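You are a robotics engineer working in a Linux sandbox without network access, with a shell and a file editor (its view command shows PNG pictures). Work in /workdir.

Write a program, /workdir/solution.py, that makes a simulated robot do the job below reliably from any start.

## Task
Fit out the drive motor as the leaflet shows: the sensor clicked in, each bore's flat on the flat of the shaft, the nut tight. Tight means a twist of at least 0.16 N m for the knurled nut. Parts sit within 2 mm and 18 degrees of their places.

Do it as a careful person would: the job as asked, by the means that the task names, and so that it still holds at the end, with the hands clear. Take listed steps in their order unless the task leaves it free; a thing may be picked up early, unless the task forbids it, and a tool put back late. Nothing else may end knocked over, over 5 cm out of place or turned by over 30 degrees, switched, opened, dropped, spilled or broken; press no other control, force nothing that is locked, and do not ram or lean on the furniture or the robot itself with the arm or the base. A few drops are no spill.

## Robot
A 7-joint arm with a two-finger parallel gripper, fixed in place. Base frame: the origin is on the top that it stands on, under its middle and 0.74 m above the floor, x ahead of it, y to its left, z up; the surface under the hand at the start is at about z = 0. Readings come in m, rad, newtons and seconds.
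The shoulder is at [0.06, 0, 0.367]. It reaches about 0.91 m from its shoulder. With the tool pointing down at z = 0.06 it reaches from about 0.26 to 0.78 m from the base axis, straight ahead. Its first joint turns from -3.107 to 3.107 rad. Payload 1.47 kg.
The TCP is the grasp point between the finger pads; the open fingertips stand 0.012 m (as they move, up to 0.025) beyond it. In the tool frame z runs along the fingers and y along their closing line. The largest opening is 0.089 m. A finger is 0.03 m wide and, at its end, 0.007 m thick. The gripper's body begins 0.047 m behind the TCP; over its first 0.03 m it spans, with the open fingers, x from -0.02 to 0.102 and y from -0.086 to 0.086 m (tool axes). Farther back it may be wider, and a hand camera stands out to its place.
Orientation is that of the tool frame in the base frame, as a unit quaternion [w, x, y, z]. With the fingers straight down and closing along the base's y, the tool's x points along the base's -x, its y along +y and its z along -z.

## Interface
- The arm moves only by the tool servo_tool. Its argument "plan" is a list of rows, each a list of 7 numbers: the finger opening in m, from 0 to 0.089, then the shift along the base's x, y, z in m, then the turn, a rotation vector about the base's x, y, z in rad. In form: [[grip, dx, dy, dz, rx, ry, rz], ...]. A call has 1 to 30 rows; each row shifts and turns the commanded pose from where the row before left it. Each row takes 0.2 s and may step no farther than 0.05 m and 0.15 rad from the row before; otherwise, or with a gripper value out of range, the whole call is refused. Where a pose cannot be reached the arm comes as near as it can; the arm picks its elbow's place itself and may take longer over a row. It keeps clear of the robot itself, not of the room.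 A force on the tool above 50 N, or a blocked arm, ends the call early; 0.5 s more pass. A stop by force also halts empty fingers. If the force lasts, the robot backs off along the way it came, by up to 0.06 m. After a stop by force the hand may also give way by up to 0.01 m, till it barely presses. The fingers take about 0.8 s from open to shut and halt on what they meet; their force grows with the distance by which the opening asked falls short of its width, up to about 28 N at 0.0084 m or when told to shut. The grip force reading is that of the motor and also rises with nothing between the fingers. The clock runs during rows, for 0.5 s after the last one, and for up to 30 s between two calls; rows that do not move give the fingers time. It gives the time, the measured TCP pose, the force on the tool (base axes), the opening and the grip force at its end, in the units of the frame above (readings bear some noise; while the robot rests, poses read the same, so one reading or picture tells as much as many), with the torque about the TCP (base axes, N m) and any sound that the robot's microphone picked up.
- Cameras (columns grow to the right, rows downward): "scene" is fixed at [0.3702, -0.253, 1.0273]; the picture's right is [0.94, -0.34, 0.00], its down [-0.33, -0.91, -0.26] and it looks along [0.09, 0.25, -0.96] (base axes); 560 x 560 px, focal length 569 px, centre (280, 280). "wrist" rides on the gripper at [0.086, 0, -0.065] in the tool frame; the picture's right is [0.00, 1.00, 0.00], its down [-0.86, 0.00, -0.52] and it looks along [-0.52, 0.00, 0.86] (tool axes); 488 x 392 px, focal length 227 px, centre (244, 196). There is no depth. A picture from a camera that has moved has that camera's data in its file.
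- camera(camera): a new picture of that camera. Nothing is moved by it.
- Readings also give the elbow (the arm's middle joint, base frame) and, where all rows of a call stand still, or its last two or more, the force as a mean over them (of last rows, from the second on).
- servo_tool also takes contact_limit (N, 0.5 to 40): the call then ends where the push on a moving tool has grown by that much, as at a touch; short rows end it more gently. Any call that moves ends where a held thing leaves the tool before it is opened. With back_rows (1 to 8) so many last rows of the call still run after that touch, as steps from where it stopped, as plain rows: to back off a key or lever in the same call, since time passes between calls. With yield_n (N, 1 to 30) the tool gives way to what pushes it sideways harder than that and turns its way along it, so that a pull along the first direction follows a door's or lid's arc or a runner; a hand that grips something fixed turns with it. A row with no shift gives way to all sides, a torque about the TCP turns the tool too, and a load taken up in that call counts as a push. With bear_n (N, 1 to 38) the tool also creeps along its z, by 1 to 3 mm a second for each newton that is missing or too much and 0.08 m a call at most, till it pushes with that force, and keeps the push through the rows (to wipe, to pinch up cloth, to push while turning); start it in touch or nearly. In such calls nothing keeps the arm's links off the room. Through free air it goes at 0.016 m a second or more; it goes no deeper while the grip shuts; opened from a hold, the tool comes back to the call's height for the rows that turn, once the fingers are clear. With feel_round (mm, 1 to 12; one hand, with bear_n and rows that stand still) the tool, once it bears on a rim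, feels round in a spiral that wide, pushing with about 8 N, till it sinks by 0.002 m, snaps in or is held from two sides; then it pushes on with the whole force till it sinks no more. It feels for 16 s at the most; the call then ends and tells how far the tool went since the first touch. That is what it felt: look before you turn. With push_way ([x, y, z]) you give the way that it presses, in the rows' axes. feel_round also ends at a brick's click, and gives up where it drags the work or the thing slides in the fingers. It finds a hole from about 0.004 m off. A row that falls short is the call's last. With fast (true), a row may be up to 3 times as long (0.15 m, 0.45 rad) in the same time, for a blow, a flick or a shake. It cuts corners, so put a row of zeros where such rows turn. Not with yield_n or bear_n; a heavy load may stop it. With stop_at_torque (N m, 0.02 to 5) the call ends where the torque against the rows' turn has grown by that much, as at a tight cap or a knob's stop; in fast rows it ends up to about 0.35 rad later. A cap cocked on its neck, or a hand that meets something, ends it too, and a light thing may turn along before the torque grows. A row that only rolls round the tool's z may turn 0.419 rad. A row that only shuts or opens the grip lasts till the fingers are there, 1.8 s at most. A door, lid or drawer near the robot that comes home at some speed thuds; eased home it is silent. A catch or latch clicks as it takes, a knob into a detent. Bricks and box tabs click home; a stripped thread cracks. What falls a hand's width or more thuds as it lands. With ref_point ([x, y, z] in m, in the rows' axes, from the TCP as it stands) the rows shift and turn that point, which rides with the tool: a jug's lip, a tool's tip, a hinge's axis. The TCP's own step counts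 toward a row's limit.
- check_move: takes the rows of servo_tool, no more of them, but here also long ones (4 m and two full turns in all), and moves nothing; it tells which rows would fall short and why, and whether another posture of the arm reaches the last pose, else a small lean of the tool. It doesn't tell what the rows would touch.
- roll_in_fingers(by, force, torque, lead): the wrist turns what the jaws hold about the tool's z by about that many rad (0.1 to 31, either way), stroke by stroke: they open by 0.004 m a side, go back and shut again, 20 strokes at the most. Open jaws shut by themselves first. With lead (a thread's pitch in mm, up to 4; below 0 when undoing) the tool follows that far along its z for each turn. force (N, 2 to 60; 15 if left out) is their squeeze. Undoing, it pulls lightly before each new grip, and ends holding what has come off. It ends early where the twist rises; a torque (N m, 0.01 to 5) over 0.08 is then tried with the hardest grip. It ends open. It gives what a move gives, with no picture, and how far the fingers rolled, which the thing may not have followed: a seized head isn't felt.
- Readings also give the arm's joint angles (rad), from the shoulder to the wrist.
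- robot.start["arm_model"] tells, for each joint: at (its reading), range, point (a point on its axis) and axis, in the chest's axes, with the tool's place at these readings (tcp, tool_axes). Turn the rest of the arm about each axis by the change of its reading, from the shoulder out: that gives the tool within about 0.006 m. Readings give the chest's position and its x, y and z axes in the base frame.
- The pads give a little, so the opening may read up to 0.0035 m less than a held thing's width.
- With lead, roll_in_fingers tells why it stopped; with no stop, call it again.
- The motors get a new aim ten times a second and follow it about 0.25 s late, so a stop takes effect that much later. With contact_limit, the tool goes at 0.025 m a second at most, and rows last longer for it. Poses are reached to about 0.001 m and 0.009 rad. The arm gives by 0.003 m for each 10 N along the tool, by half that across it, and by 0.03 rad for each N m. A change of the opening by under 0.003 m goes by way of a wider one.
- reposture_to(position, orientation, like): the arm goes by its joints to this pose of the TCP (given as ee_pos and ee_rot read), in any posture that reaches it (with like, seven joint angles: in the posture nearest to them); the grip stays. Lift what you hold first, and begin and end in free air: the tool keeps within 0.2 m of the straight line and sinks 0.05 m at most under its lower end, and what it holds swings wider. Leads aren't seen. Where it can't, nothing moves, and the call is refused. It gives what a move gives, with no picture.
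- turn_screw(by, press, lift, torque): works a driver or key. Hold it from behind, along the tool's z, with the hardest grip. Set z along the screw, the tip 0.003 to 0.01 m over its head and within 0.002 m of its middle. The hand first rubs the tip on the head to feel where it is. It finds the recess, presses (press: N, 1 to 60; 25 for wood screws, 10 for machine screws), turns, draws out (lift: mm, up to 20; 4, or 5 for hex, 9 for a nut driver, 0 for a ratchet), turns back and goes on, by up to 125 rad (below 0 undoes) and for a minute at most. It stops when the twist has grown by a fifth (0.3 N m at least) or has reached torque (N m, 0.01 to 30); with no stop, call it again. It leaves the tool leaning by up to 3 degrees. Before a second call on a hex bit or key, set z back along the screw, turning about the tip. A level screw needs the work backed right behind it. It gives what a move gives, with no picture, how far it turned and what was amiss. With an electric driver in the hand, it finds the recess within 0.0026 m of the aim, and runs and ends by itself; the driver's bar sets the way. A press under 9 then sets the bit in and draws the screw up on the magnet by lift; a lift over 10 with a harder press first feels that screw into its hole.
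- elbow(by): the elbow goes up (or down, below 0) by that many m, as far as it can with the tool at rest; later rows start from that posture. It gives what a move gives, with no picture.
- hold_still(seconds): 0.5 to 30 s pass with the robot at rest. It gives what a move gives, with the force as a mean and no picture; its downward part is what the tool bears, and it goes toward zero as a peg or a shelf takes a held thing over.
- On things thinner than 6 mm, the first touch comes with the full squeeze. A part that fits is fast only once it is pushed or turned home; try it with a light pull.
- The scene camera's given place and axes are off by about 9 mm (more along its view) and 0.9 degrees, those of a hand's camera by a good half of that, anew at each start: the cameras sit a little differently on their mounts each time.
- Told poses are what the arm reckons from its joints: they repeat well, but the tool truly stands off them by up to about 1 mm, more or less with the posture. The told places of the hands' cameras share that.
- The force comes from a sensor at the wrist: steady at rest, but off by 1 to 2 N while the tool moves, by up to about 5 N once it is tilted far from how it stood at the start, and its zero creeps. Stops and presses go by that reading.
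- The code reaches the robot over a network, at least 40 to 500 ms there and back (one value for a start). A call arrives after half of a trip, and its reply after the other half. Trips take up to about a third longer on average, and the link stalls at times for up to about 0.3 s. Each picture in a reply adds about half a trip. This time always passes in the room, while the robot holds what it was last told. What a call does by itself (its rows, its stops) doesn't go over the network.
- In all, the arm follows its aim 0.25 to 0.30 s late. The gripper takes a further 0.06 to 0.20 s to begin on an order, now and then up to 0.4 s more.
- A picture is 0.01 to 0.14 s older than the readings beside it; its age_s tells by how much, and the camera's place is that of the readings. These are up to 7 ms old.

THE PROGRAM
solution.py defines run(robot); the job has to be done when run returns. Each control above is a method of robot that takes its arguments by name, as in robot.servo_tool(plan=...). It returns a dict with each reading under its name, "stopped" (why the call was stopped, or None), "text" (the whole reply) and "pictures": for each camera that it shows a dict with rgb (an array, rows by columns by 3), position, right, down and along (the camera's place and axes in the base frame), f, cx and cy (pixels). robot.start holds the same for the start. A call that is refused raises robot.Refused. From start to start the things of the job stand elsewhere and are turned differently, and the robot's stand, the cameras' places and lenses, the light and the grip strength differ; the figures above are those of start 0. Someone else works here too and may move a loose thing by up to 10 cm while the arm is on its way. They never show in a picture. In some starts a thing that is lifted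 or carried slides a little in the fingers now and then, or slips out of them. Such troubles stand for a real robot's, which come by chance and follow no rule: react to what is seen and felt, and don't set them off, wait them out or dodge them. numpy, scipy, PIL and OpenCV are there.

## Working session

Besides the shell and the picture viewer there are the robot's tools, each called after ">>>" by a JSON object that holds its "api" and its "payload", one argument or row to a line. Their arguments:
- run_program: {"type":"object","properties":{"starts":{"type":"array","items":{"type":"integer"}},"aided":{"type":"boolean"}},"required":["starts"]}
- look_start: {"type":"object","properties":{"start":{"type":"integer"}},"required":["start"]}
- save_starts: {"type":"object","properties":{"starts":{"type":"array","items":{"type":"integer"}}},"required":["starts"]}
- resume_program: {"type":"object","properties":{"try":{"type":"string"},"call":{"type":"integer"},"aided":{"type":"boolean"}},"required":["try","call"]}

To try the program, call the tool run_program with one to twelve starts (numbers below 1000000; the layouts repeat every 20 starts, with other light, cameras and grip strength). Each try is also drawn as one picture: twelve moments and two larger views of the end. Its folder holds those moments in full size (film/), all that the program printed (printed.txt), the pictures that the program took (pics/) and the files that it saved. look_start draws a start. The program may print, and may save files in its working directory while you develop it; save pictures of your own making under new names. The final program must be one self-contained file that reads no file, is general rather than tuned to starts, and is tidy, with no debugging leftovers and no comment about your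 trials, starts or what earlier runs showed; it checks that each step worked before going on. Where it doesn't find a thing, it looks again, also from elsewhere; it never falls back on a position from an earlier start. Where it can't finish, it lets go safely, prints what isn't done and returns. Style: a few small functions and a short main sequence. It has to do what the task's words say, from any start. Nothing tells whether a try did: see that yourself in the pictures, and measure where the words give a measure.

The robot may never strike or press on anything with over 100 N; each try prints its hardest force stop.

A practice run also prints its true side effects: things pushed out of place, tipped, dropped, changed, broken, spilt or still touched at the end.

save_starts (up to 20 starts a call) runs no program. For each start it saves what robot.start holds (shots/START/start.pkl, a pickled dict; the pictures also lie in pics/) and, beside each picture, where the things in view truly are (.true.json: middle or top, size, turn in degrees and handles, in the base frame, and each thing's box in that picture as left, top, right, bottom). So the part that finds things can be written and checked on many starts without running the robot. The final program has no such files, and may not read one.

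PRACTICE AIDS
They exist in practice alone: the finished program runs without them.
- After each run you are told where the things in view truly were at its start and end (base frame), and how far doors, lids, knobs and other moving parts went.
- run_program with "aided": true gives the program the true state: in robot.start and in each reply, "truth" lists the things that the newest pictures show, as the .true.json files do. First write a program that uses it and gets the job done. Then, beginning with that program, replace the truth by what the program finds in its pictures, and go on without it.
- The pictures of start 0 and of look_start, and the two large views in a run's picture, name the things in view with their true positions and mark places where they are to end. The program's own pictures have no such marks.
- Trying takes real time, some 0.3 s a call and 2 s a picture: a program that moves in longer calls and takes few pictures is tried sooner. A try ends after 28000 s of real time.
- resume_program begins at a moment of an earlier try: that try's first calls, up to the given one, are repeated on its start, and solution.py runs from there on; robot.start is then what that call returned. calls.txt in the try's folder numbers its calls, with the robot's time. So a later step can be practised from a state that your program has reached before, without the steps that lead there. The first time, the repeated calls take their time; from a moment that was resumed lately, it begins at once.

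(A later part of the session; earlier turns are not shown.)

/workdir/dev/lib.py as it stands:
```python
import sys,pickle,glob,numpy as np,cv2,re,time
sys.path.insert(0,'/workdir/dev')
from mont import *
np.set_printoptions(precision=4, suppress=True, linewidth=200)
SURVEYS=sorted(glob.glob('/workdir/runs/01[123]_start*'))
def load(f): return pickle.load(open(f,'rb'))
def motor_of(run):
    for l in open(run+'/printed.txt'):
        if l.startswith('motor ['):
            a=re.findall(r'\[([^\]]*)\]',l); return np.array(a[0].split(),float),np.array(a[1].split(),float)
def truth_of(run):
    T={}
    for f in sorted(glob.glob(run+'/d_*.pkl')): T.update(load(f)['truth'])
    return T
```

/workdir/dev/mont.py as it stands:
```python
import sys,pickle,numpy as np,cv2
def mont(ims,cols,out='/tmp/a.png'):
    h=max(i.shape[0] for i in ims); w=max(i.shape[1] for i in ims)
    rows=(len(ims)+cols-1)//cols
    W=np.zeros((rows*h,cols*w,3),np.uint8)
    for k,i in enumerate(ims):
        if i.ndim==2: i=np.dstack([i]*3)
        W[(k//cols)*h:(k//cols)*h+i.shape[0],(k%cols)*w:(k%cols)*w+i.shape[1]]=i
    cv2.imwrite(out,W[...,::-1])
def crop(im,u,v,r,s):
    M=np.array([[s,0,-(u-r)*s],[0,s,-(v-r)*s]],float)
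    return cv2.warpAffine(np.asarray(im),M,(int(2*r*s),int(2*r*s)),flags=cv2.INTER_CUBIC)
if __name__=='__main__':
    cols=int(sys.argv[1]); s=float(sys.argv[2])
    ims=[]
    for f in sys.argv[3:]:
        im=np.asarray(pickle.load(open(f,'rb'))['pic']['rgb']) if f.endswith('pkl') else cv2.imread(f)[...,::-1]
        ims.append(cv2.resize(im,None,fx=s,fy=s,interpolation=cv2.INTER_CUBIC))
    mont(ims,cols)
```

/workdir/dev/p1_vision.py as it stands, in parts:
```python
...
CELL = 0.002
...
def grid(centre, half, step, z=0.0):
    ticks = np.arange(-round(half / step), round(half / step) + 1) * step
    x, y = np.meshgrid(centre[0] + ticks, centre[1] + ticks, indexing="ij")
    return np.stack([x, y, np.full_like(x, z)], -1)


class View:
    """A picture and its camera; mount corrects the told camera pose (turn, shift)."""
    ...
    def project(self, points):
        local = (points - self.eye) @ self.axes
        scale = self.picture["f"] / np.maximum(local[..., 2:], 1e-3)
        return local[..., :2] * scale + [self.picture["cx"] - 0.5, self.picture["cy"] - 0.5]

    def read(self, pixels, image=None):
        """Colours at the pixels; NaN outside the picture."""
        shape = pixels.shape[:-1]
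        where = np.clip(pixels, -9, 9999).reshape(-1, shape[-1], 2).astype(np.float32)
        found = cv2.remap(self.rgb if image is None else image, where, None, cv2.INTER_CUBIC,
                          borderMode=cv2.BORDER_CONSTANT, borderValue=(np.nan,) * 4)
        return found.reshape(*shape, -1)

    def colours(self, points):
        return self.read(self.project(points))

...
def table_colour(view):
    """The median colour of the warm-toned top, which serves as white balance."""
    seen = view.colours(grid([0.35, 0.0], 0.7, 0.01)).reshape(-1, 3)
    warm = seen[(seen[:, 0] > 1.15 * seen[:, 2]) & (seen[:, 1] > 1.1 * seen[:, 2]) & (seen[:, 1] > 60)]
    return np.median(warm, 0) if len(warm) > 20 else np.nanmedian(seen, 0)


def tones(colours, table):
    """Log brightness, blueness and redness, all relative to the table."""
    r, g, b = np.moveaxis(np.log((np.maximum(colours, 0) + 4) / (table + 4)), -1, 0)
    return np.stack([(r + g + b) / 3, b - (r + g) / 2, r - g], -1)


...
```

View /tmp/a.png

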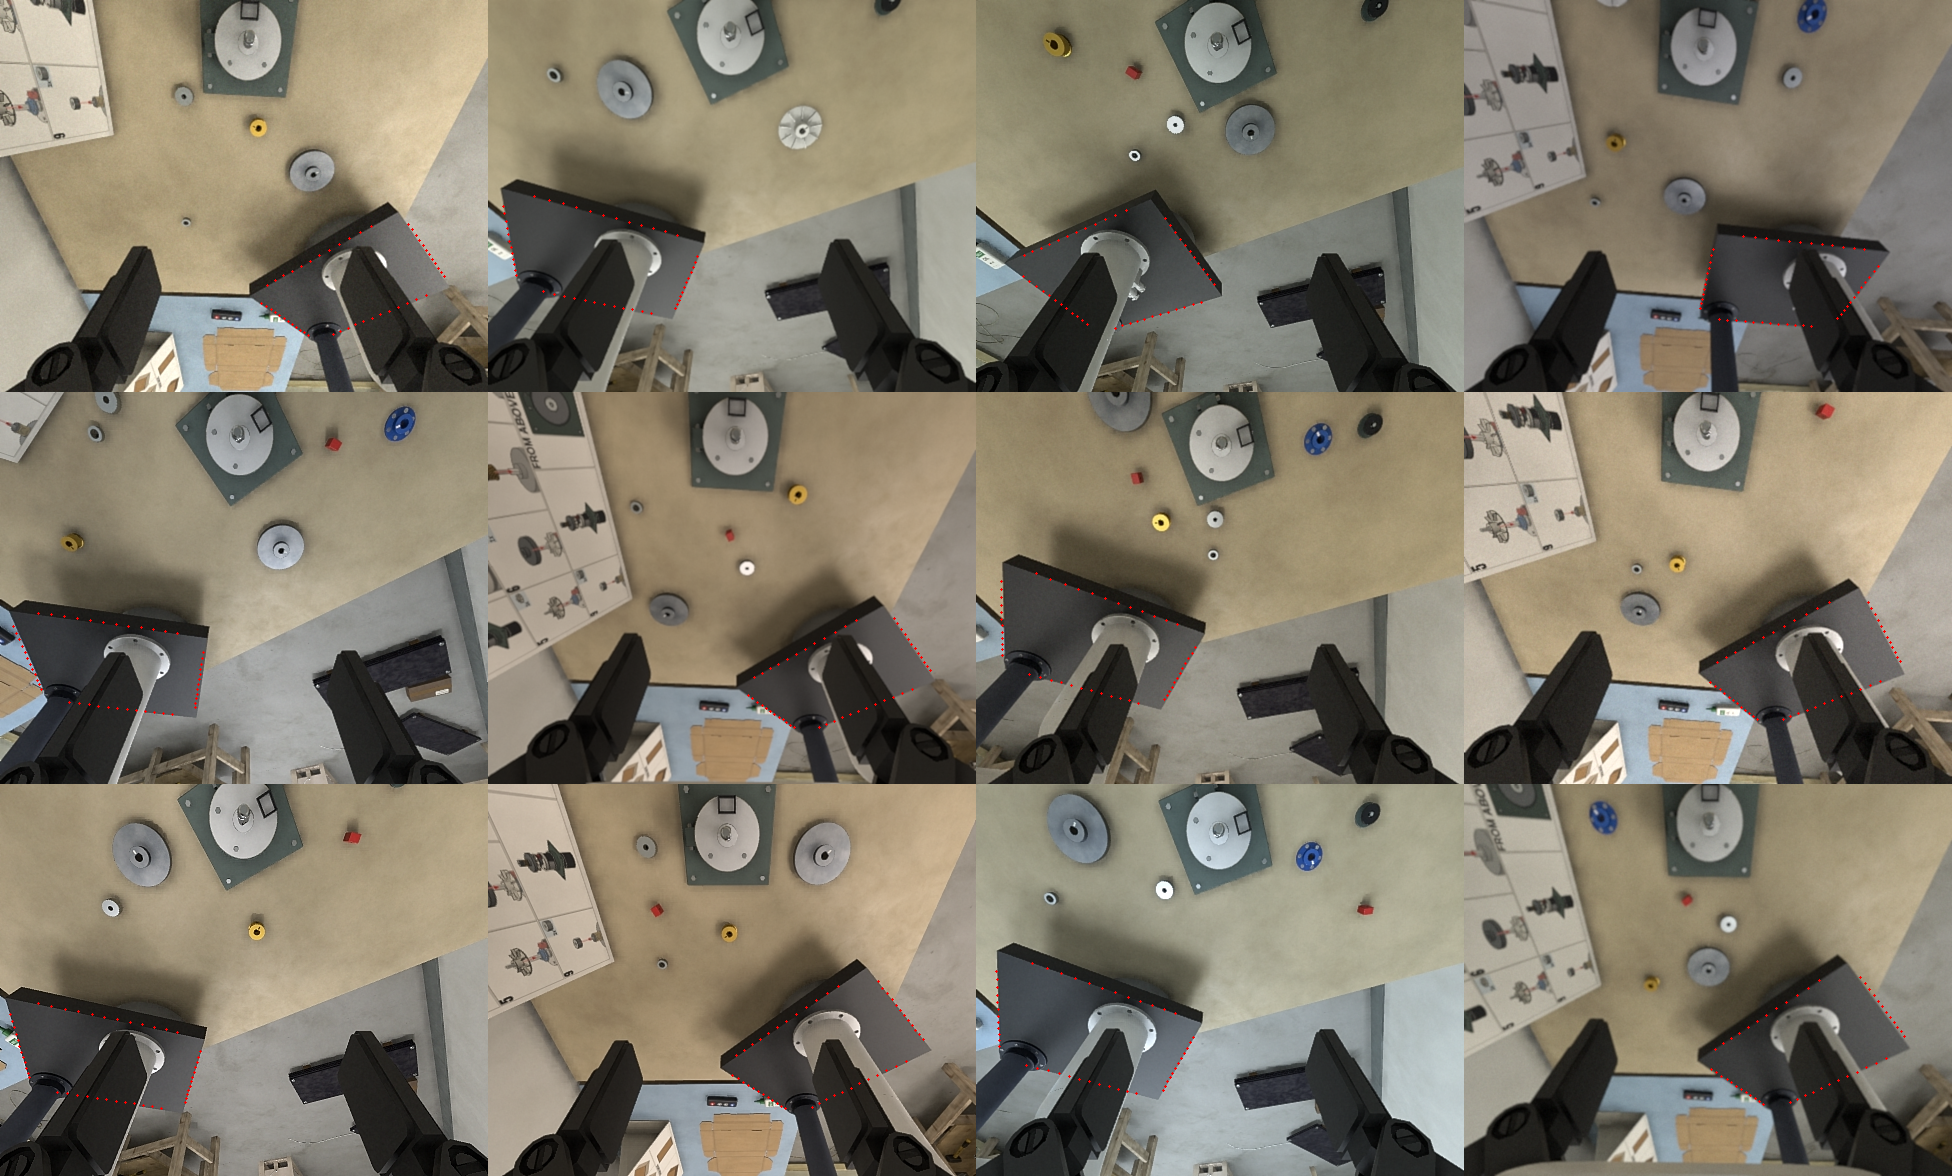

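```bash
cd /workdir; cat > /tmp/g.py <<'E'
exec(open('dev/lib.py').read()); exec(open('dev/p1_vision.py').read()); exec(open('dev/p2_hand.py').read())
def bare(tone):
    light,blue,red=np.moveaxis(tone,-1,0)
    return (light>-0.95)&(blue>-0.28)&(blue<0.10)&(abs(red)<0.14)
ims=[]
for run in SURVEYS[::3]:
    m,mount=motor_of(run)
    for f in sorted(glob.glob(run+'/d_*wrist_survey*'))[2:4]:
        d=load(f); v=View(d['pic'],d['mount'])
        t=tones(cv2.GaussianBlur(v.rgb,(0,0),0.7),table_colour(v))
        im=v.rgb.astype(np.uint8).copy(); im[bare(t)]=(0,90,0)
        ims.append(im[:330])
mont(ims,4)
E
python3 /tmp/g.py
```

```text
(no output)
```

View /tmp/a.png

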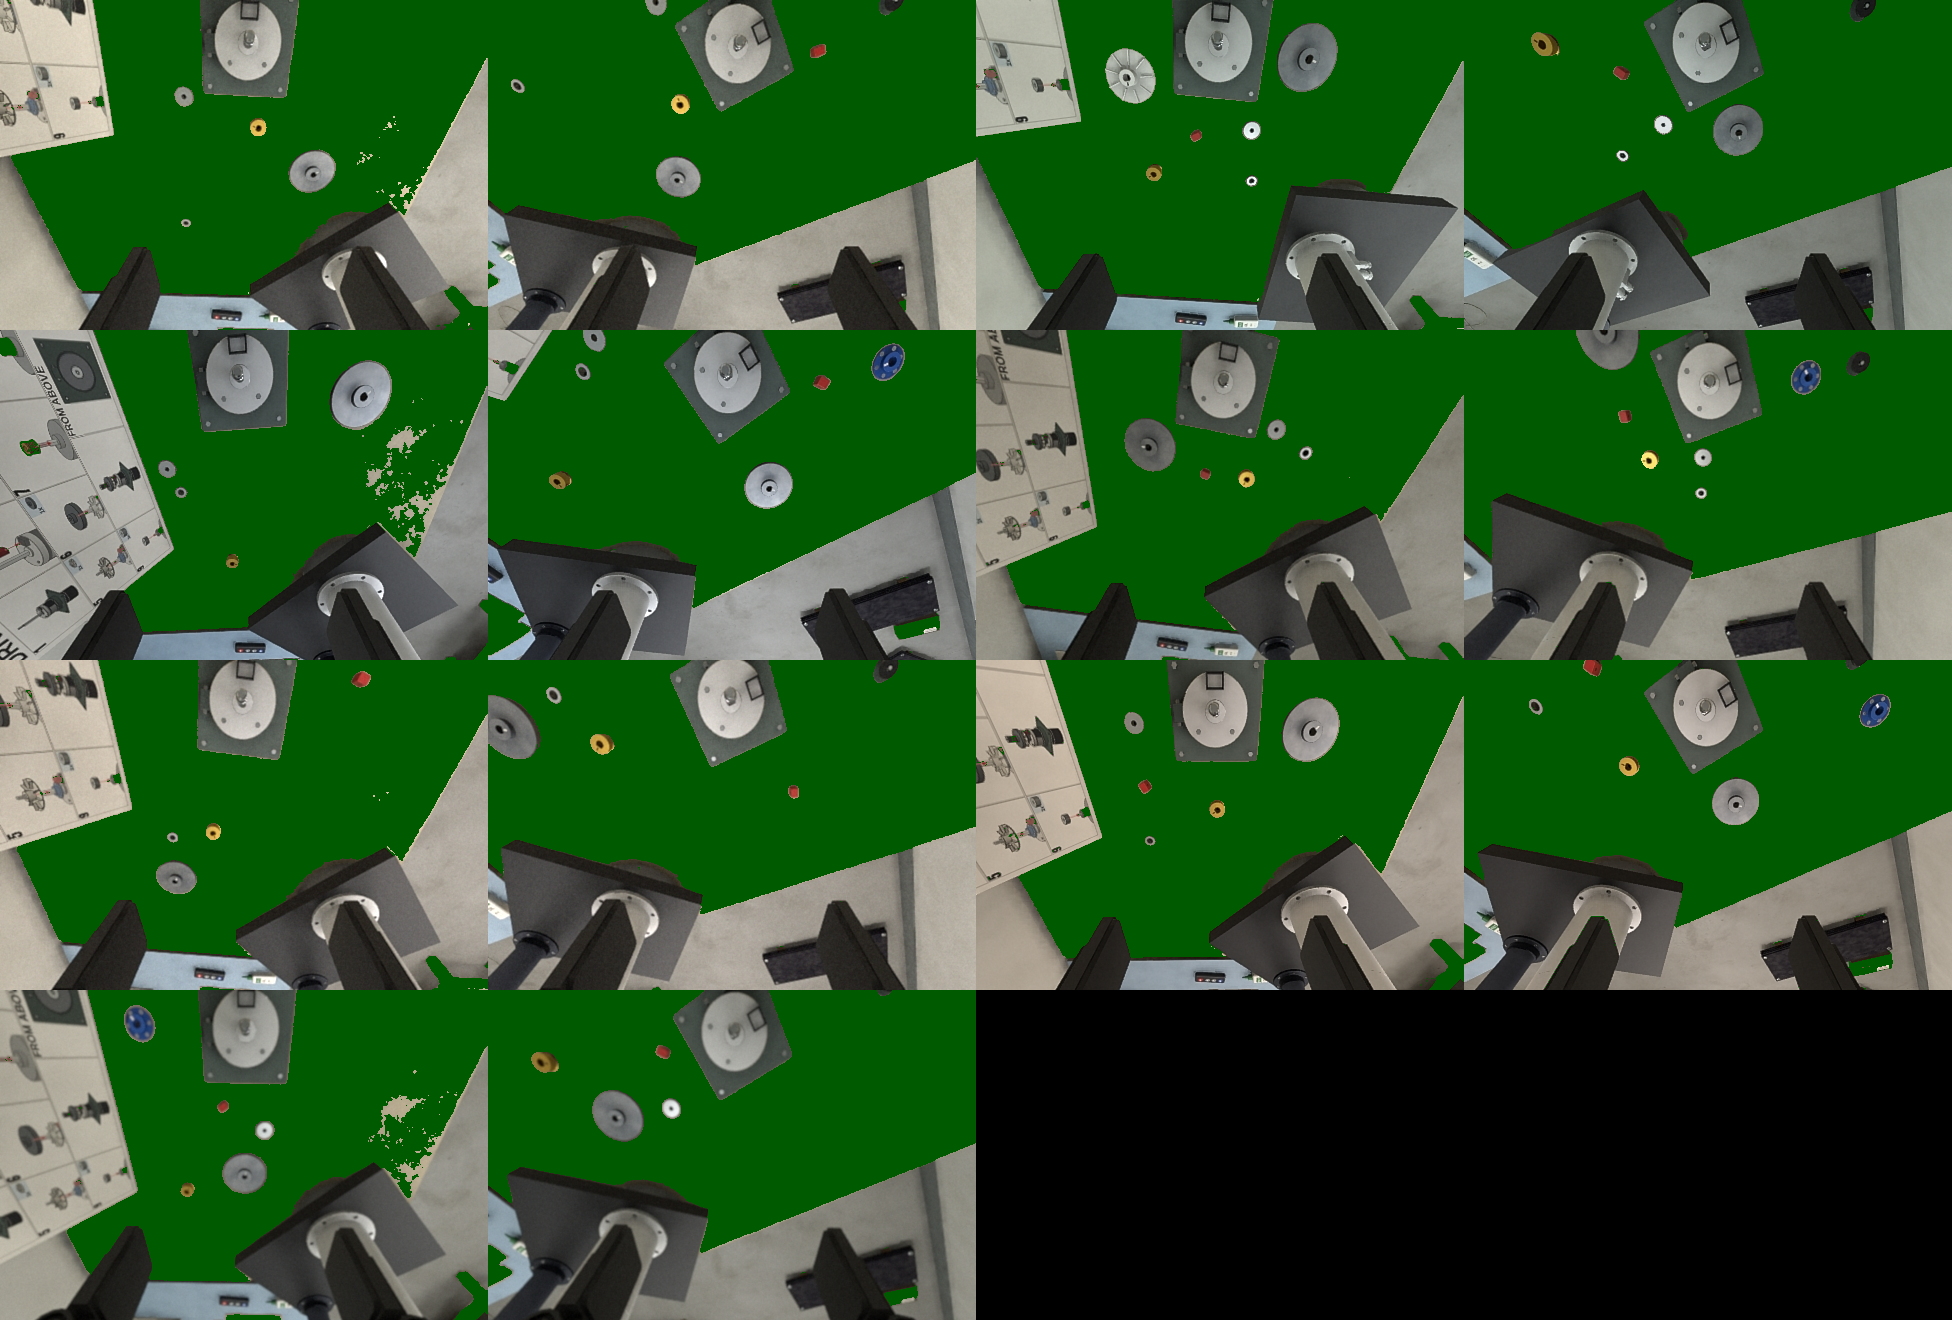

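```bash
cd /workdir; cat > /tmp/g.py <<'E'
exec(open('dev/lib.py').read()); exec(open('dev/p1_vision.py').read()); exec(open('dev/p2_hand.py').read())
from scipy.ndimage import maximum_filter
def is_bare(tone):
    light,blue,red=np.moveaxis(tone,-1,0)
    return (light>-0.9)&(blue>-0.28)&(blue<0.10)&(abs(red)<0.14)
def local_tones(view):
    tone=tones(cv2.GaussianBlur(view.rgb,(0,0),0.7),table_colour(view)).astype(np.float32)
    weight=is_bare(tone).astype(np.float32)[...,None]
    return tone-cv2.GaussianBlur(tone*weight,(0,0),15)/(cv2.GaussianBlur(weight,(0,0),15)[...,None]+0.01)
def spot_things(view):
    floor=grid(view.eye,0.56,CELL,0.01)
    tone=view.read(view.project(floor),local_tones(view))
    bare=is_bare(tone)
    depth=cv2.distanceTransform((~bare).astype(np.uint8),cv2.DIST_L2,cv2.DIST_MASK_PRECISE)*CELL
    smooth=cv2.GaussianBlur(depth,(0,0),1.5)
    out=[]
    for i,j in np.argwhere((smooth==maximum_filter(smooth,7))&(depth>0.004)&(depth<0.06)):
        near=np.s_[max(i-40,0):i+41,max(j-40,0):j+41]
        r=depth[max(i-1,0):i+2,max(j-1,0):j+2].max()
        away=np.linalg.norm(floor[near]-floor[i,j],axis=-1)
        free=bare[near][(away>r+0.004)&(away<r+0.012)].mean()
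        t=np.median(tone[near][away<r*0.9],0)
        if free>0.45 and np.isfinite(tone[near][away<r+0.004]).all(): out.append((floor[i,j],r,t,free))
    return out
S={}
t0=time.time()
for run in SURVEYS:
    m,mount=motor_of(run); T=truth_of(run); T.pop('motor leaflet',None); seen={k:0 for k in T}
    for f in sorted(glob.glob(run+'/d_*wrist_survey*')):
        d=load(f); v=View(d['pic'],d['mount'])
        for p,r,t,free in spot_things(v):
            k=min(T,key=lambda k:np.linalg.norm(np.array(T[k]['centre'])[:2]-p[:2])); e=np.linalg.norm(np.array(T[k]['centre'])[:2]-p[:2])
            if e>0.02: k='none'
            else: seen[k]+=1
            S.setdefault(k,[]).append([r*1000,*t,free,e*1000,np.linalg.norm(p[:2]-m[:2])])
    print(run[-7:],len(T),list(seen.values()))
print(time.time()-t0)
for k,a in S.items():
    a=np.array(a); print(k,len(a)); print(np.percentile(a,[0,5,50,95,100],axis=0).round(2))
print(np.array(S['none']).round(2)[np.array(S['none'])[:,-1]<0.52])
E
python3 /tmp/g.py
```

```text
_start0 8 [3, 3, 4, 3, 3, 3, 4, 4]
_start1 8 [3, 3, 3, 3, 3, 3, 4, 3]
_start2 8 [3, 4, 3, 3, 4, 3, 3, 3]
_start3 8 [3, 3, 3, 3, 4, 3, 4, 4]
start24 8 [4, 3, 3, 3, 3, 3, 3, 4]
start25 8 [3, 3, 3, 3, 3, 4, 4, 4]
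start26 8 [4, 4, 3, 3, 3, 3, 4, 3]
start27 8 [4, 3, 3, 3, 3, 3, 4, 3]
start28 8 [3, 3, 3, 2, 3, 3, 3, 3]
start29 8 [3, 4, 3, 3, 6, 4, 4, 3]
start30 8 [4, 4, 3, 3, 4, 3, 4, 4]
start31 8 [3, 3, 3, 3, 3, 3, 4, 3]
start32 8 [4, 3, 3, 2, 3, 3, 4, 4]
start33 8 [5, 3, 3, 3, 3, 3, 4, 3]
start34 8 [3, 3, 2, 3, 3, 3, 3, 4]
start35 8 [5, 4, 4, 3, 3, 3, 3, 4]
start36 8 [3, 3, 3, 4, 3, 4, 3, 3]
start37 8 [4, 3, 3, 4, 3, 3, 4, 4]
start38 8 [4, 4, 4, 3, 4, 3, 4, 3]
start39 8 [4, 3, 2, 3, 3, 3, 3, 3]
5.29094934463501
knurled nut 69
[[ 8.94 -0.11  0.13 -0.11  0.7   0.18  0.11]
 [14.14 -0.05  0.2  -0.11  0.98  0.68  0.11]
 [15.23  0.28  0.23 -0.1   1.    2.07  0.15]
 [16.35  0.67  0.26 -0.05  1.    4.9   0.22]
 [17.2   0.78  0.26 -0.01  1.    6.18  0.27]]
speed sensor 73
[[ 8.   -0.79 -0.48  0.63  0.91  0.39  0.1 ]
 [ 8.25 -0.68 -0.43  0.68  0.93  0.67  0.1 ]
 [10.   -0.54 -0.38  0.86  1.    2.29  0.15]
 [10.99 -0.41 -0.24  0.99  1.    4.18  0.25]
 [11.66 -0.34 -0.22  1.06  1.    4.5   0.29]]
thrust washer 63
[[12.17 -1.32  0.21 -0.14  0.94  0.16  0.22]
 [12.81 -1.28  0.22 -0.13  0.99  1.22  0.22]
 [13.42 -1.2   0.23 -0.11  1.    3.29  0.22]
 [14.42 -1.08  0.24 -0.1   1.    5.06  0.22]
 [15.23 -1.05  0.25 -0.09  1.    5.17  0.23]]
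cooling fan 61
[[37.58  0.18  0.17 -0.08  0.89  0.68  0.14]
 [37.74  0.19  0.18 -0.08  0.99  1.47  0.15]
 [38.42  0.23  0.2  -0.07  1.    4.33  0.22]
 [39.29  0.28  0.21 -0.07  1.    6.63  0.38]
 [39.4   0.29  0.21 -0.06  1.    7.89  0.38]]
magnet disc 66
[[21.54 -0.65  0.76 -0.54  0.89  0.16  0.1 ]
 [21.56 -0.61  0.78 -0.51  0.95  1.28  0.11]
 [22.36 -0.54  0.89 -0.41  1.    4.05  0.23]
 [22.8  -0.48  1.   -0.31  1.    6.57  0.34]
 [23.32 -0.46  1.03 -0.3   1.    7.93  0.35]]
none 170
[[  4.47  -1.61  -0.51  -0.19   0.45  90.48   0.07]
 [  4.47  -1.28  -0.35  -0.09   0.46 198.71   0.36]
 [ 10.    -0.44   0.12  -0.05   0.54 384.68   0.57]
 [ 54.51   0.49   0.18   0.26   0.86 561.45   0.66]
 [ 58.     0.68   0.26   0.73   1.   721.53   0.79]]
shaft spacer 72
[[ 5.66 -1.07  0.09 -0.1   0.78  0.39  0.12]
 [ 6.   -0.88  0.12 -0.09  0.85  0.78  0.12]
 [10.   -0.08  0.19 -0.08  1.    1.96  0.2 ]
 [11.31  0.31  0.24 -0.06  1.    5.13  0.37]
 [11.66  0.56  0.25 -0.05  1.    7.21  0.37]]
belt pulley 67
[[ 5.66 -1.28 -1.01 -0.03  0.54  0.37  0.12]
 [14.14 -0.41 -0.68  0.07  0.81  0.81  0.12]
 [15.23 -0.11 -0.61  0.11  1.    2.85  0.17]
 [16.    0.35 -0.54  0.13  1.    5.84  0.35]
 [16.49  0.48 -0.32  0.29  1.   11.22  0.36]]
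iron flywheel 60
[[43.68 -0.2   0.22 -0.11  0.96  0.18  0.14]
 [43.86 -0.17  0.23 -0.11  0.99  0.68  0.15]
 [44.83  0.1   0.26 -0.1   1.    2.6   0.22]
 [46.04  0.35  0.28 -0.09  1.    4.19  0.36]
 [46.52  0.45  0.29 -0.09  1.    4.86  0.36]]
[[  4.47  -0.37  -0.35   0.1    0.51 307.49   0.43]
 [  6.32  -0.31  -0.4    0.1    0.46 372.39   0.52]
 [  4.47  -0.07   0.11  -0.06   0.54 318.41   0.43]
 [  5.66   0.33   0.11  -0.09   0.55 269.12   0.35]
 [  4.47  -0.47  -0.35   0.09   0.53 260.63   0.39]
 [  4.47  -0.39  -0.4    0.11   0.49 313.92   0.46]
 [  6.32  -0.79   0.14  -0.04   0.6   90.48   0.29]
 [  6.    -0.38   0.11  -0.06   0.61 201.37   0.36]
 [  6.    -0.45   0.11  -0.05   0.59 187.37   0.35]
 [  8.    -0.3    0.14  -0.05   0.64 215.5    0.37]
 [  6.    -0.53  -0.37   0.09   0.47 256.66   0.41]
 [  6.    -0.36  -0.38   0.09   0.46 334.17   0.48]
 [  5.66  -0.31  -0.33   0.1    0.51 295.18   0.41]
 [  7.21  -0.34  -0.39   0.11   0.45 356.58   0.49]
 [  6.32  -0.43   0.11  -0.04   0.49 204.72   0.41]
 [  6.    -0.51   0.12  -0.05   0.49 196.53   0.39]
 [ 10.     0.25   0.11  -0.09   0.5  385.15   0.52]
 [  6.    -0.61  -0.39   0.11   0.53 313.11   0.42]
 [ 18.97  -0.74   0.21  -0.19   0.49 131.8    0.07]
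 [  8.25  -0.59   0.12  -0.03   0.67 449.86   0.49]
 [  4.47  -0.42  -0.35   0.08   0.49 295.67   0.38]
 [  5.66  -0.26   0.14  -0.09   0.48 184.16   0.31]
 [  4.47  -0.34   0.13  -0.09   0.51 178.84   0.3 ]
 [  5.66  -0.16  -0.11   0.26   0.75 214.95   0.37]
 [ 11.66  -0.11   0.26  -0.16   0.5  226.93   0.39]
 [  5.66   0.34   0.11  -0.05   0.48 231.75   0.39]
 [ 12.    -0.15   0.15  -0.06   0.61 213.82   0.34]
 [  5.66  -0.19  -0.1    0.27   0.78 226.03   0.4 ]
 [  6.32   0.43   0.12  -0.07   0.73 345.98   0.51]
 [  8.94  -0.23   0.12  -0.1    0.87 293.61   0.43]
 [ 10.    -0.24   0.12  -0.09   0.85 297.81   0.43]
 [ 12.     0.34   0.13  -0.08   0.54 360.19   0.49]
 [ 11.31   0.49   0.13  -0.08   0.59 379.44   0.51]
 [  8.49   0.43   0.13  -0.07   0.55 381.33   0.51]
 [  4.47   0.17   0.11  -0.08   0.49 289.25   0.48]
 [  7.21  -0.35  -0.39   0.1    0.45 331.46   0.47]
 [  5.66  -0.41  -0.34   0.1    0.46 262.29   0.42]
 [ 12.65   0.34   0.15  -0.08   0.52 379.22   0.42]
 [  8.94  -1.04   0.05  -0.02   0.68 459.16   0.5 ]
 [ 10.    -1.08   0.07  -0.02   0.65 479.79   0.52]
 [  8.49   0.5    0.11  -0.04   0.54 400.24   0.46]
 [  6.32   0.18   0.11  -0.07   0.61 390.68   0.46]
 [  6.32   0.19   0.11  -0.07   0.6  386.79   0.46]
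 [ 10.     0.3    0.11  -0.07   0.47 415.74   0.49]
 [  6.32   0.26   0.11  -0.09   0.68 404.13   0.48]
 [  6.     0.2    0.1   -0.09   0.62 386.45   0.47]
 [  8.     0.19   0.1   -0.09   0.76 426.82   0.51]
 [ 10.    -0.14   0.14  -0.05   0.6  169.77   0.38]
 [  8.49  -0.12   0.14  -0.05   0.54 157.65   0.37]
 [  5.66  -0.19  -0.12   0.27   0.79 291.19   0.32]
 [  4.47  -0.28   0.13  -0.07   0.62 185.41   0.27]
 [ 11.31  -1.07   0.1   -0.02   0.96 453.42   0.49]
 [ 10.     0.43   0.13  -0.06   0.72 391.67   0.44]
 [ 10.    -0.26   0.13  -0.09   0.83 286.48   0.36]
 [  6.     0.51   0.12  -0.06   0.83 384.96   0.44]
 [ 11.31  -0.29   0.13  -0.1    0.71 277.64   0.36]
 [ 22.63   0.39   0.14  -0.07   0.51 328.57   0.43]]
```

```bash
cd /workdir; for r in runs/00[2-9]*; do echo $r $(ls $r/*.pkl 2>/dev/null | wc -l); done; ls runs/007_start15 | head -70 | tr '\n' ' '; grep -il "check_move" runs/00*/solution.py; grep -h -m3 -A6 -i "fall short\|falls short\|check" runs/00[2-9]*/printed.txt | head -50
```

```text
runs/002_start15 6
runs/003_start15 17
runs/004_start15 14
runs/005_start15 7
runs/006_start15 28
runs/007_start15 33
runs/008_start15 0
runs/009_start15 0
calls.txt d_001_above.pkl d_002_held.pkl d_003_pushed.pkl d_004_open.pkl d_005_above.pkl d_006_held.pkl d_007_down.pkl d_008_open.pkl d_009_above.pkl d_010_held.pkl d_011_down.pkl d_012_open.pkl d_013_above.pkl d_014_held.pkl d_015_down.pkl d_016_open.pkl d_017_above.pkl d_018_held.pkl d_019_down.pkl d_020_open.pkl d_021_above.pkl d_022_held.pkl d_023_down.pkl d_024_open.pkl d_025_above.pkl d_026_held.pkl d_027_down.pkl d_028_open.pkl d_029_above.pkl d_030_held.pkl d_031_down.pkl d_032_open.pkl d_033_end.pkl film film.png pics printed.txt solution.py runs/004_start15/solution.py
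[0.23 0.01 0.03] {'stopped': None, 'text': 'would fall short: row 2 (row 2: joint 2, 4 at its end (1 is at the shoulder); short by 0.109 m and 0.0 rad; another posture of the arm reaches the last pose)', 'would fall short': 'row 2 (row 2: joint 2, 4 at its end (1 is at the shoulder); short by 0.109 m and 0.0 rad; another posture of the arm reaches the last pose)', 'pictures': {}}
[0.211 0.    0.025] {'stopped': None, 'text': 'would fall short: row 2 (row 2: joint 2, 4 at its end (1 is at the shoulder); short by 0.157 m and 0.0 rad; another posture of the arm reaches the last pose)', 'would fall short': 'row 2 (row 2: joint 2, 4 at its end (1 is at the shoulder); short by 0.157 m and 0.0 rad; another posture of the arm reaches the last pose)', 'pictures': {}}
[ 0.195 -0.103  0.025] {'stopped': None, 'text': 'would fall short: row 2 (row 2: joint 2, 4 at its end (1 is at the shoulder); short by 0.115 m and 0.0 rad; another posture of the arm reaches the last pose)', 'would fall short': 'row 2 (row 2: joint 2, 4 at its end (1 is at the shoulder); short by 0.115 m and 0.0 rad; another posture of the arm reaches the last pose)', 'pictures': {}}
[0.388 0.677 0.035] {'stopped': None, 'text': 'would fall short: row 1, 2 (row 1: the arm is stretched; short by 0.062 m and 0.105 rad; no clear posture reaches the last pose from here; it does with the tool turned by [0.471, -0.227, 0.0] rad about the base axes)', 'would fall short': 'row 1, 2 (row 1: the arm is stretched; short by 0.062 m and 0.105 rad; no clear posture reaches the last pose from here; it does with the tool turned by [0.471, -0.227, 0.0] rad about the base axes)', 'pictures': {}}
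[ 0.689 -0.369  0.03 ] {'stopped': None, 'text': 'would fall short: row 1, 2 (row 1: the arm is stretched; short by 0.031 m and 0.017 rad; no clear posture reaches the last pose from here; it does with the tool turned by [0.122, -0.506, 0.0] rad about the base axes)', 'would fall short': 'row 1, 2 (row 1: the arm is stretched; short by 0.031 m and 0.017 rad; no clear posture reaches the last pose from here; it does with the tool turned by [0.122, -0.506, 0.0] rad about the base axes)', 'pictures': {}}
[ 0.741 -0.139  0.03 ] {'stopped': None, 'text': 'every row is in reach', 'every row is in reach': '', 'pictures': {}}
```

```bash
cd /workdir; python3 - <<'E'
import sys,glob,pickle,numpy as np
sys.path.insert(0,'dev')
from mont import *
fs=sorted(glob.glob('runs/007_start15/d_*held*'))+sorted(glob.glob('runs/007_start15/d_*above*'))
d=pickle.load(open(fs[0],'rb')); print(d.keys())
ims=[]
for f in fs:
    d=pickle.load(open(f,'rb')); im=np.asarray(d['pic']['rgb'])
    ims.append(im)
mont(ims,4)
E
grep -n "above\|held" runs/007_start15/solution.py | head -20; tail -45 runs/007_start15/solution.py
```

```text
dict_keys(['pic', 'read', 'rep'])
105:        a.go(c+U*(TIP+0.04),grip=w+0.014,settle=2); a.pic('above')
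112:            a.go(tgt+U*(0.098+h),settle=2); a.pic('held'); truth(n)
116:            a.go(tgt+U*(0.198+h),settle=2); a.pic('held'); truth(n)
        print(f"{tag}: t={r['clock']} p={r['ee_pos']} F={r['contact_force']} T={r['ft_torque']} w={r['grip_width']} ff={r['finger_force']}",*[e[:150] for e in extra])
TIP=0.025
SPEC={'speed sensor':(0.016,0.012,0.084),'shaft spacer':(0.02,0.002,0.087),'magnet disc':(0.024,0.0055,0.097),'cooling fan':(0.024,0.013,0.110),
'iron flywheel':(0.03,0.0155,0.130),'belt pulley':(0.028,0.004,0.154),'thrust washer':(0.026,-0.002,0.174),'knurled nut':(0.03,0.002,0.178)}
def run(robot):
    a=Arm2(robot)
    T={t['name']:t for t in robot.start['truth']}
    m=np.array([0.42435,-0.09961,0.0]); my=np.radians(-44.8); maz=np.arctan2(m[1],m[0]-0.06)
    U=np.array([0,0,1.])
    def truth(n):
        r=robot.camera(camera='wrist')
        for t in r['truth']:
            if t['name']==n: print('   truth',n,np.round(np.array(t['centre'])-m,4),t['yaw'],t['tilt'],t['foot_top_z'])
    for n,(w,gz,seat) in SPEC.items():
        t=T[n]; c=np.array([*t['centre'][:2],t['foot_top_z'][0]]); py=np.radians(t['yaw'])
        az=np.arctan2(c[1],c[0]-0.06)
        if n=='speed sensor': y=py+np.pi; y2=my+np.pi
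        else:
            away=np.arctan2(m[1]-c[1],m[0]-c[0])
            dy=my-py if n.split()[1] in('disc','fan','flywheel','pulley') else None
            best=None
            for y in np.arange(0,6.28,0.1):
                y2=y+dy if dy is not None else maz+np.pi
                cost=max(abs(wrap(y-az-np.pi)),abs(wrap(y2-maz-np.pi)))+10*(abs(wrap(y-away))>1.6)
                if best is None or cost<best[0]: best=(cost,y,y2)
            _,y,y2=best
        a.jump([c[0],c[1],0.28],y)
        a.go(c+U*(TIP+0.04),grip=w+0.014,settle=2); a.pic('above')
        a.go(c+U*(TIP+gz),step=0.01); a.go(grip=0.0,settle=2); a.say(n+' grip')
        a.go(c+U*(TIP+gz+0.02),step=0.01); a.go([c[0],c[1],0.28],settle=2); a.say('lifted')
        tgt=m+(Rz(my)@[0.031,0,0] if n=='speed sensor' else 0)
        a.jump(tgt+U*0.28,y2)
        h=TIP+gz
        if n=='speed sensor':
            a.go(tgt+U*(0.098+h),settle=2); a.pic('held'); truth(n)
            a.go(tgt+U*(0.08+h),step=0.002,contact_limit=6); a.say('down'); truth(n)
            a.go(a.cp-U*0.008,step=0.001,contact_limit=25); a.say('push'); truth(n); a.pic('pushed')
        else:
            a.go(tgt+U*(0.198+h),settle=2); a.pic('held'); truth(n)
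            a.go(tgt+U*max(0.149,seat+h-0.002),step=0.004,contact_limit=6); a.say('down'); truth(n); a.pic('down')
        if n=='knurled nut':
            r=robot.roll_in_fingers(by=20,lead=1.25,torque=0.25); a.last=r; print(r['text']); a.cp=a.p; a.cR=a.R; truth(n)
        a.go(grip=w+0.012,settle=3); a.say('open'); truth(n); a.pic('open')
        a.go(tgt+U*0.28)
    a.pic('end')
```

View /tmp/a.png

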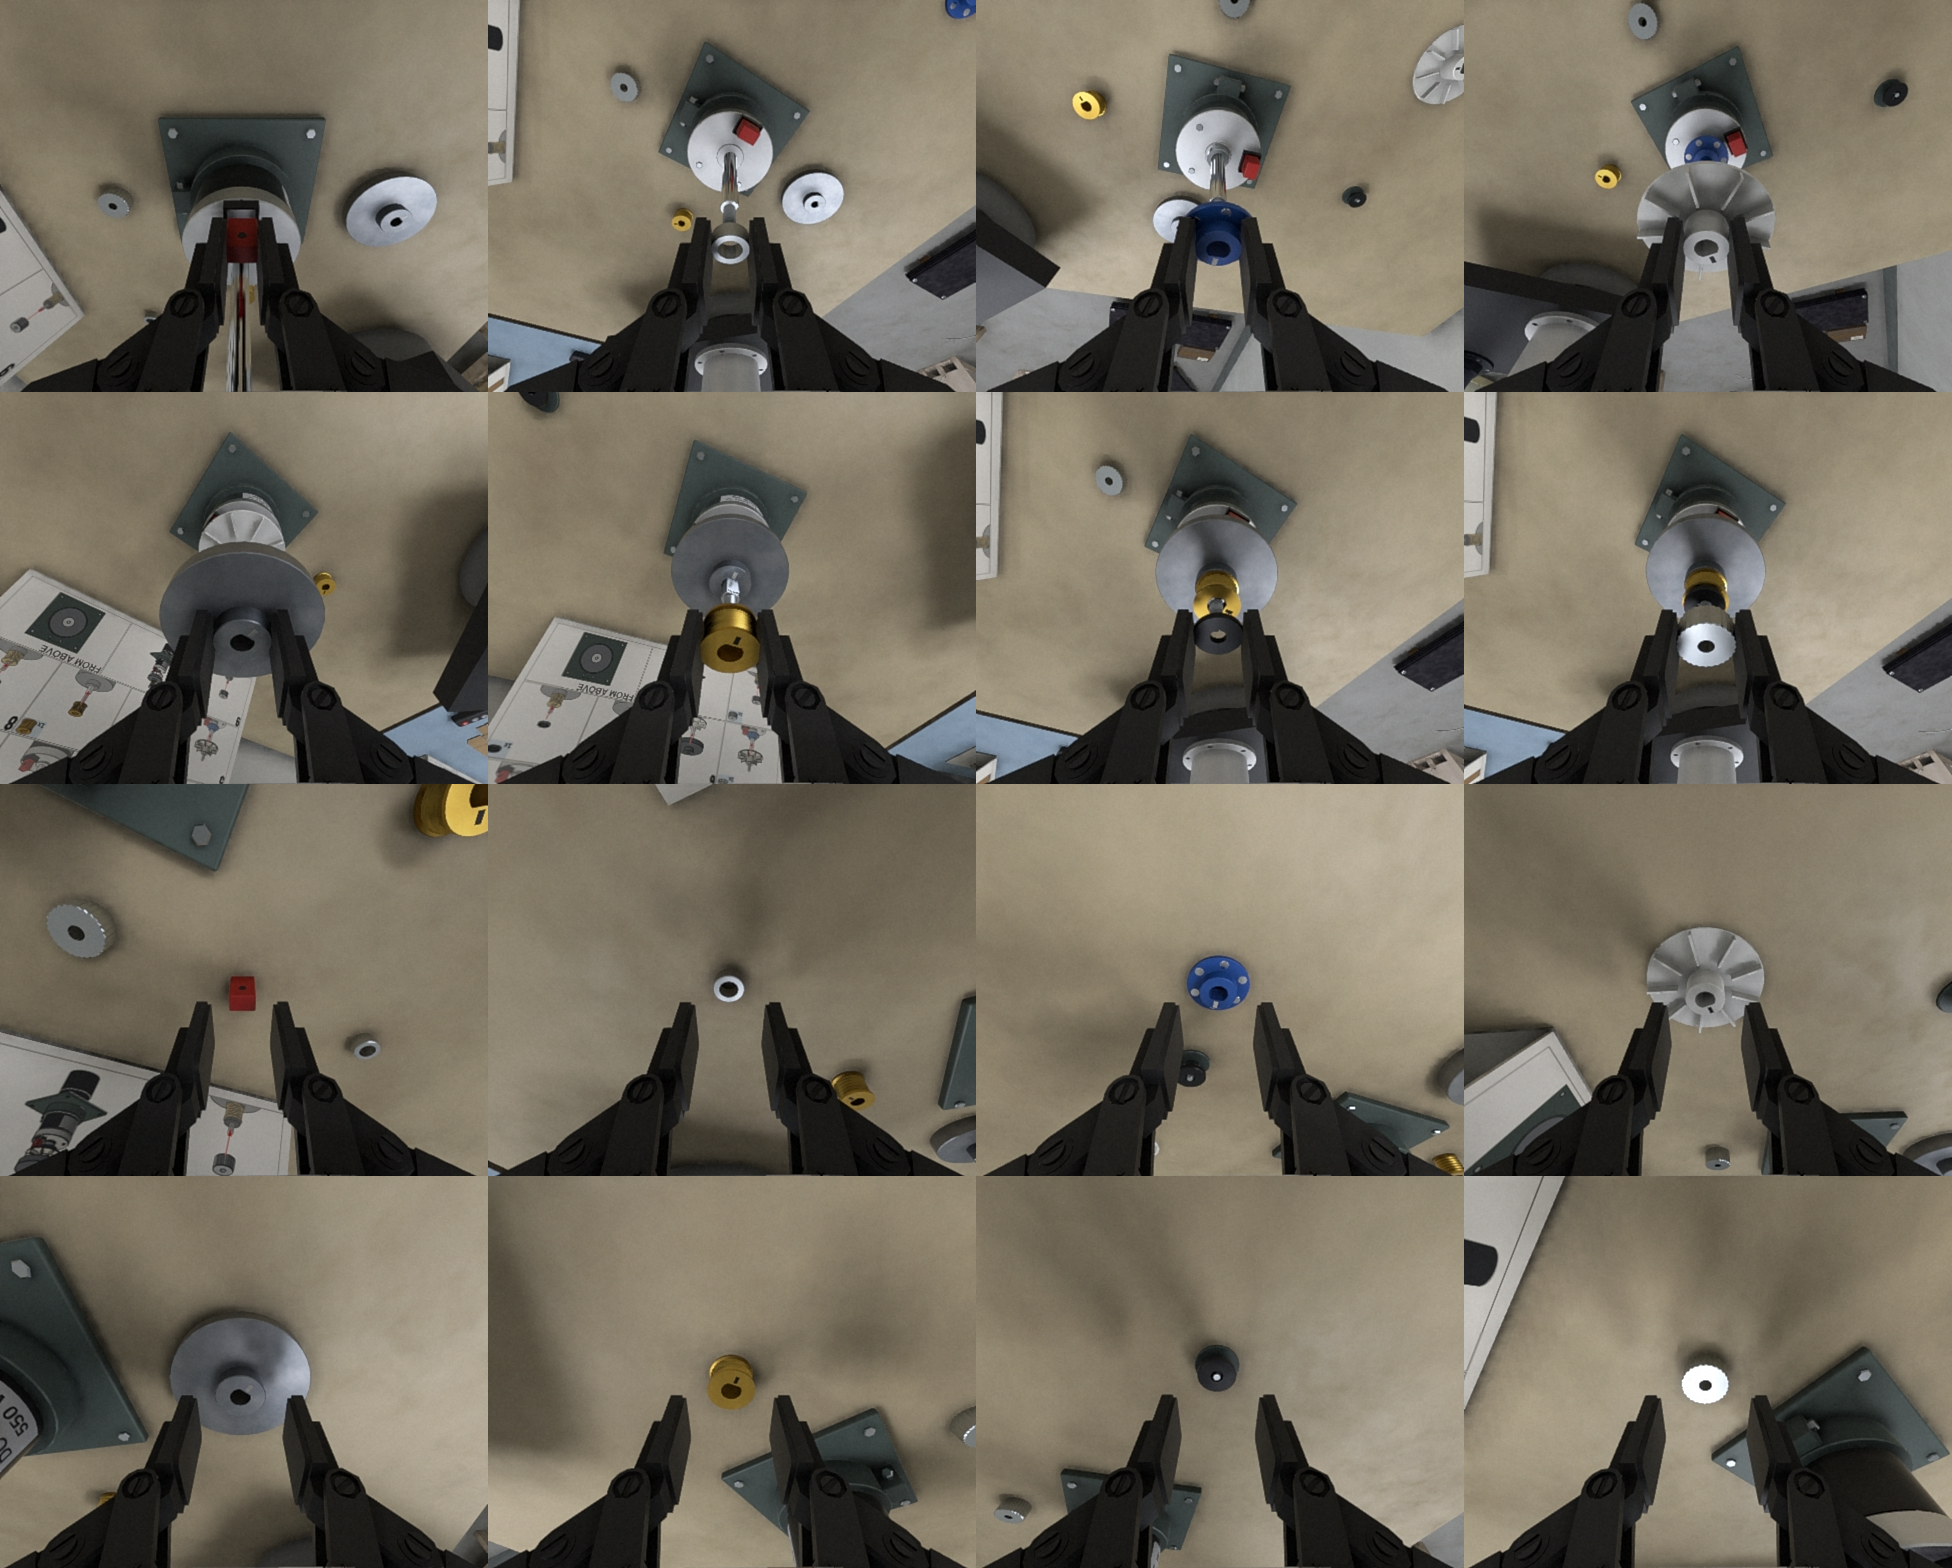

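```bash
cd /workdir; cat > /tmp/g.py <<'E'
exec(open('dev/lib.py').read()); exec(open('dev/p1_vision.py').read()); exec(open('dev/p2_hand.py').read())
mount=np.array([-6.4,5.5,-1.7,0.2,4.4,2.3])*1e-3
H=dict(zip(range(8),[0.023,0.010,0.013,0.020,0.024,0.020,0.004,0.014])); G=[0.012,0.002,0.0055,0.013,0.0155,0.004,-0.002,0.002]
ims=[]
for tag in ('above','held'):
  for k,f in enumerate(sorted(glob.glob(f'runs/007_start15/d_*{tag}*'))):
    d=load(f); v=View(d['pic'],mount); p=np.array(d['read']['ee_pos'])
    z=p[2]-0.025-(0.04 if tag=='above' else G[k])+H[k]
    g=grid(p,0.019,0.00008,z); im=np.nan_to_num(v.colours(g)); im=np.clip(im/np.percentile(im,97)*235,0,255).astype(np.uint8)
    ims.append(im)
mont(ims,4)
E
python3 /tmp/g.py
```

```text
(no output)
```

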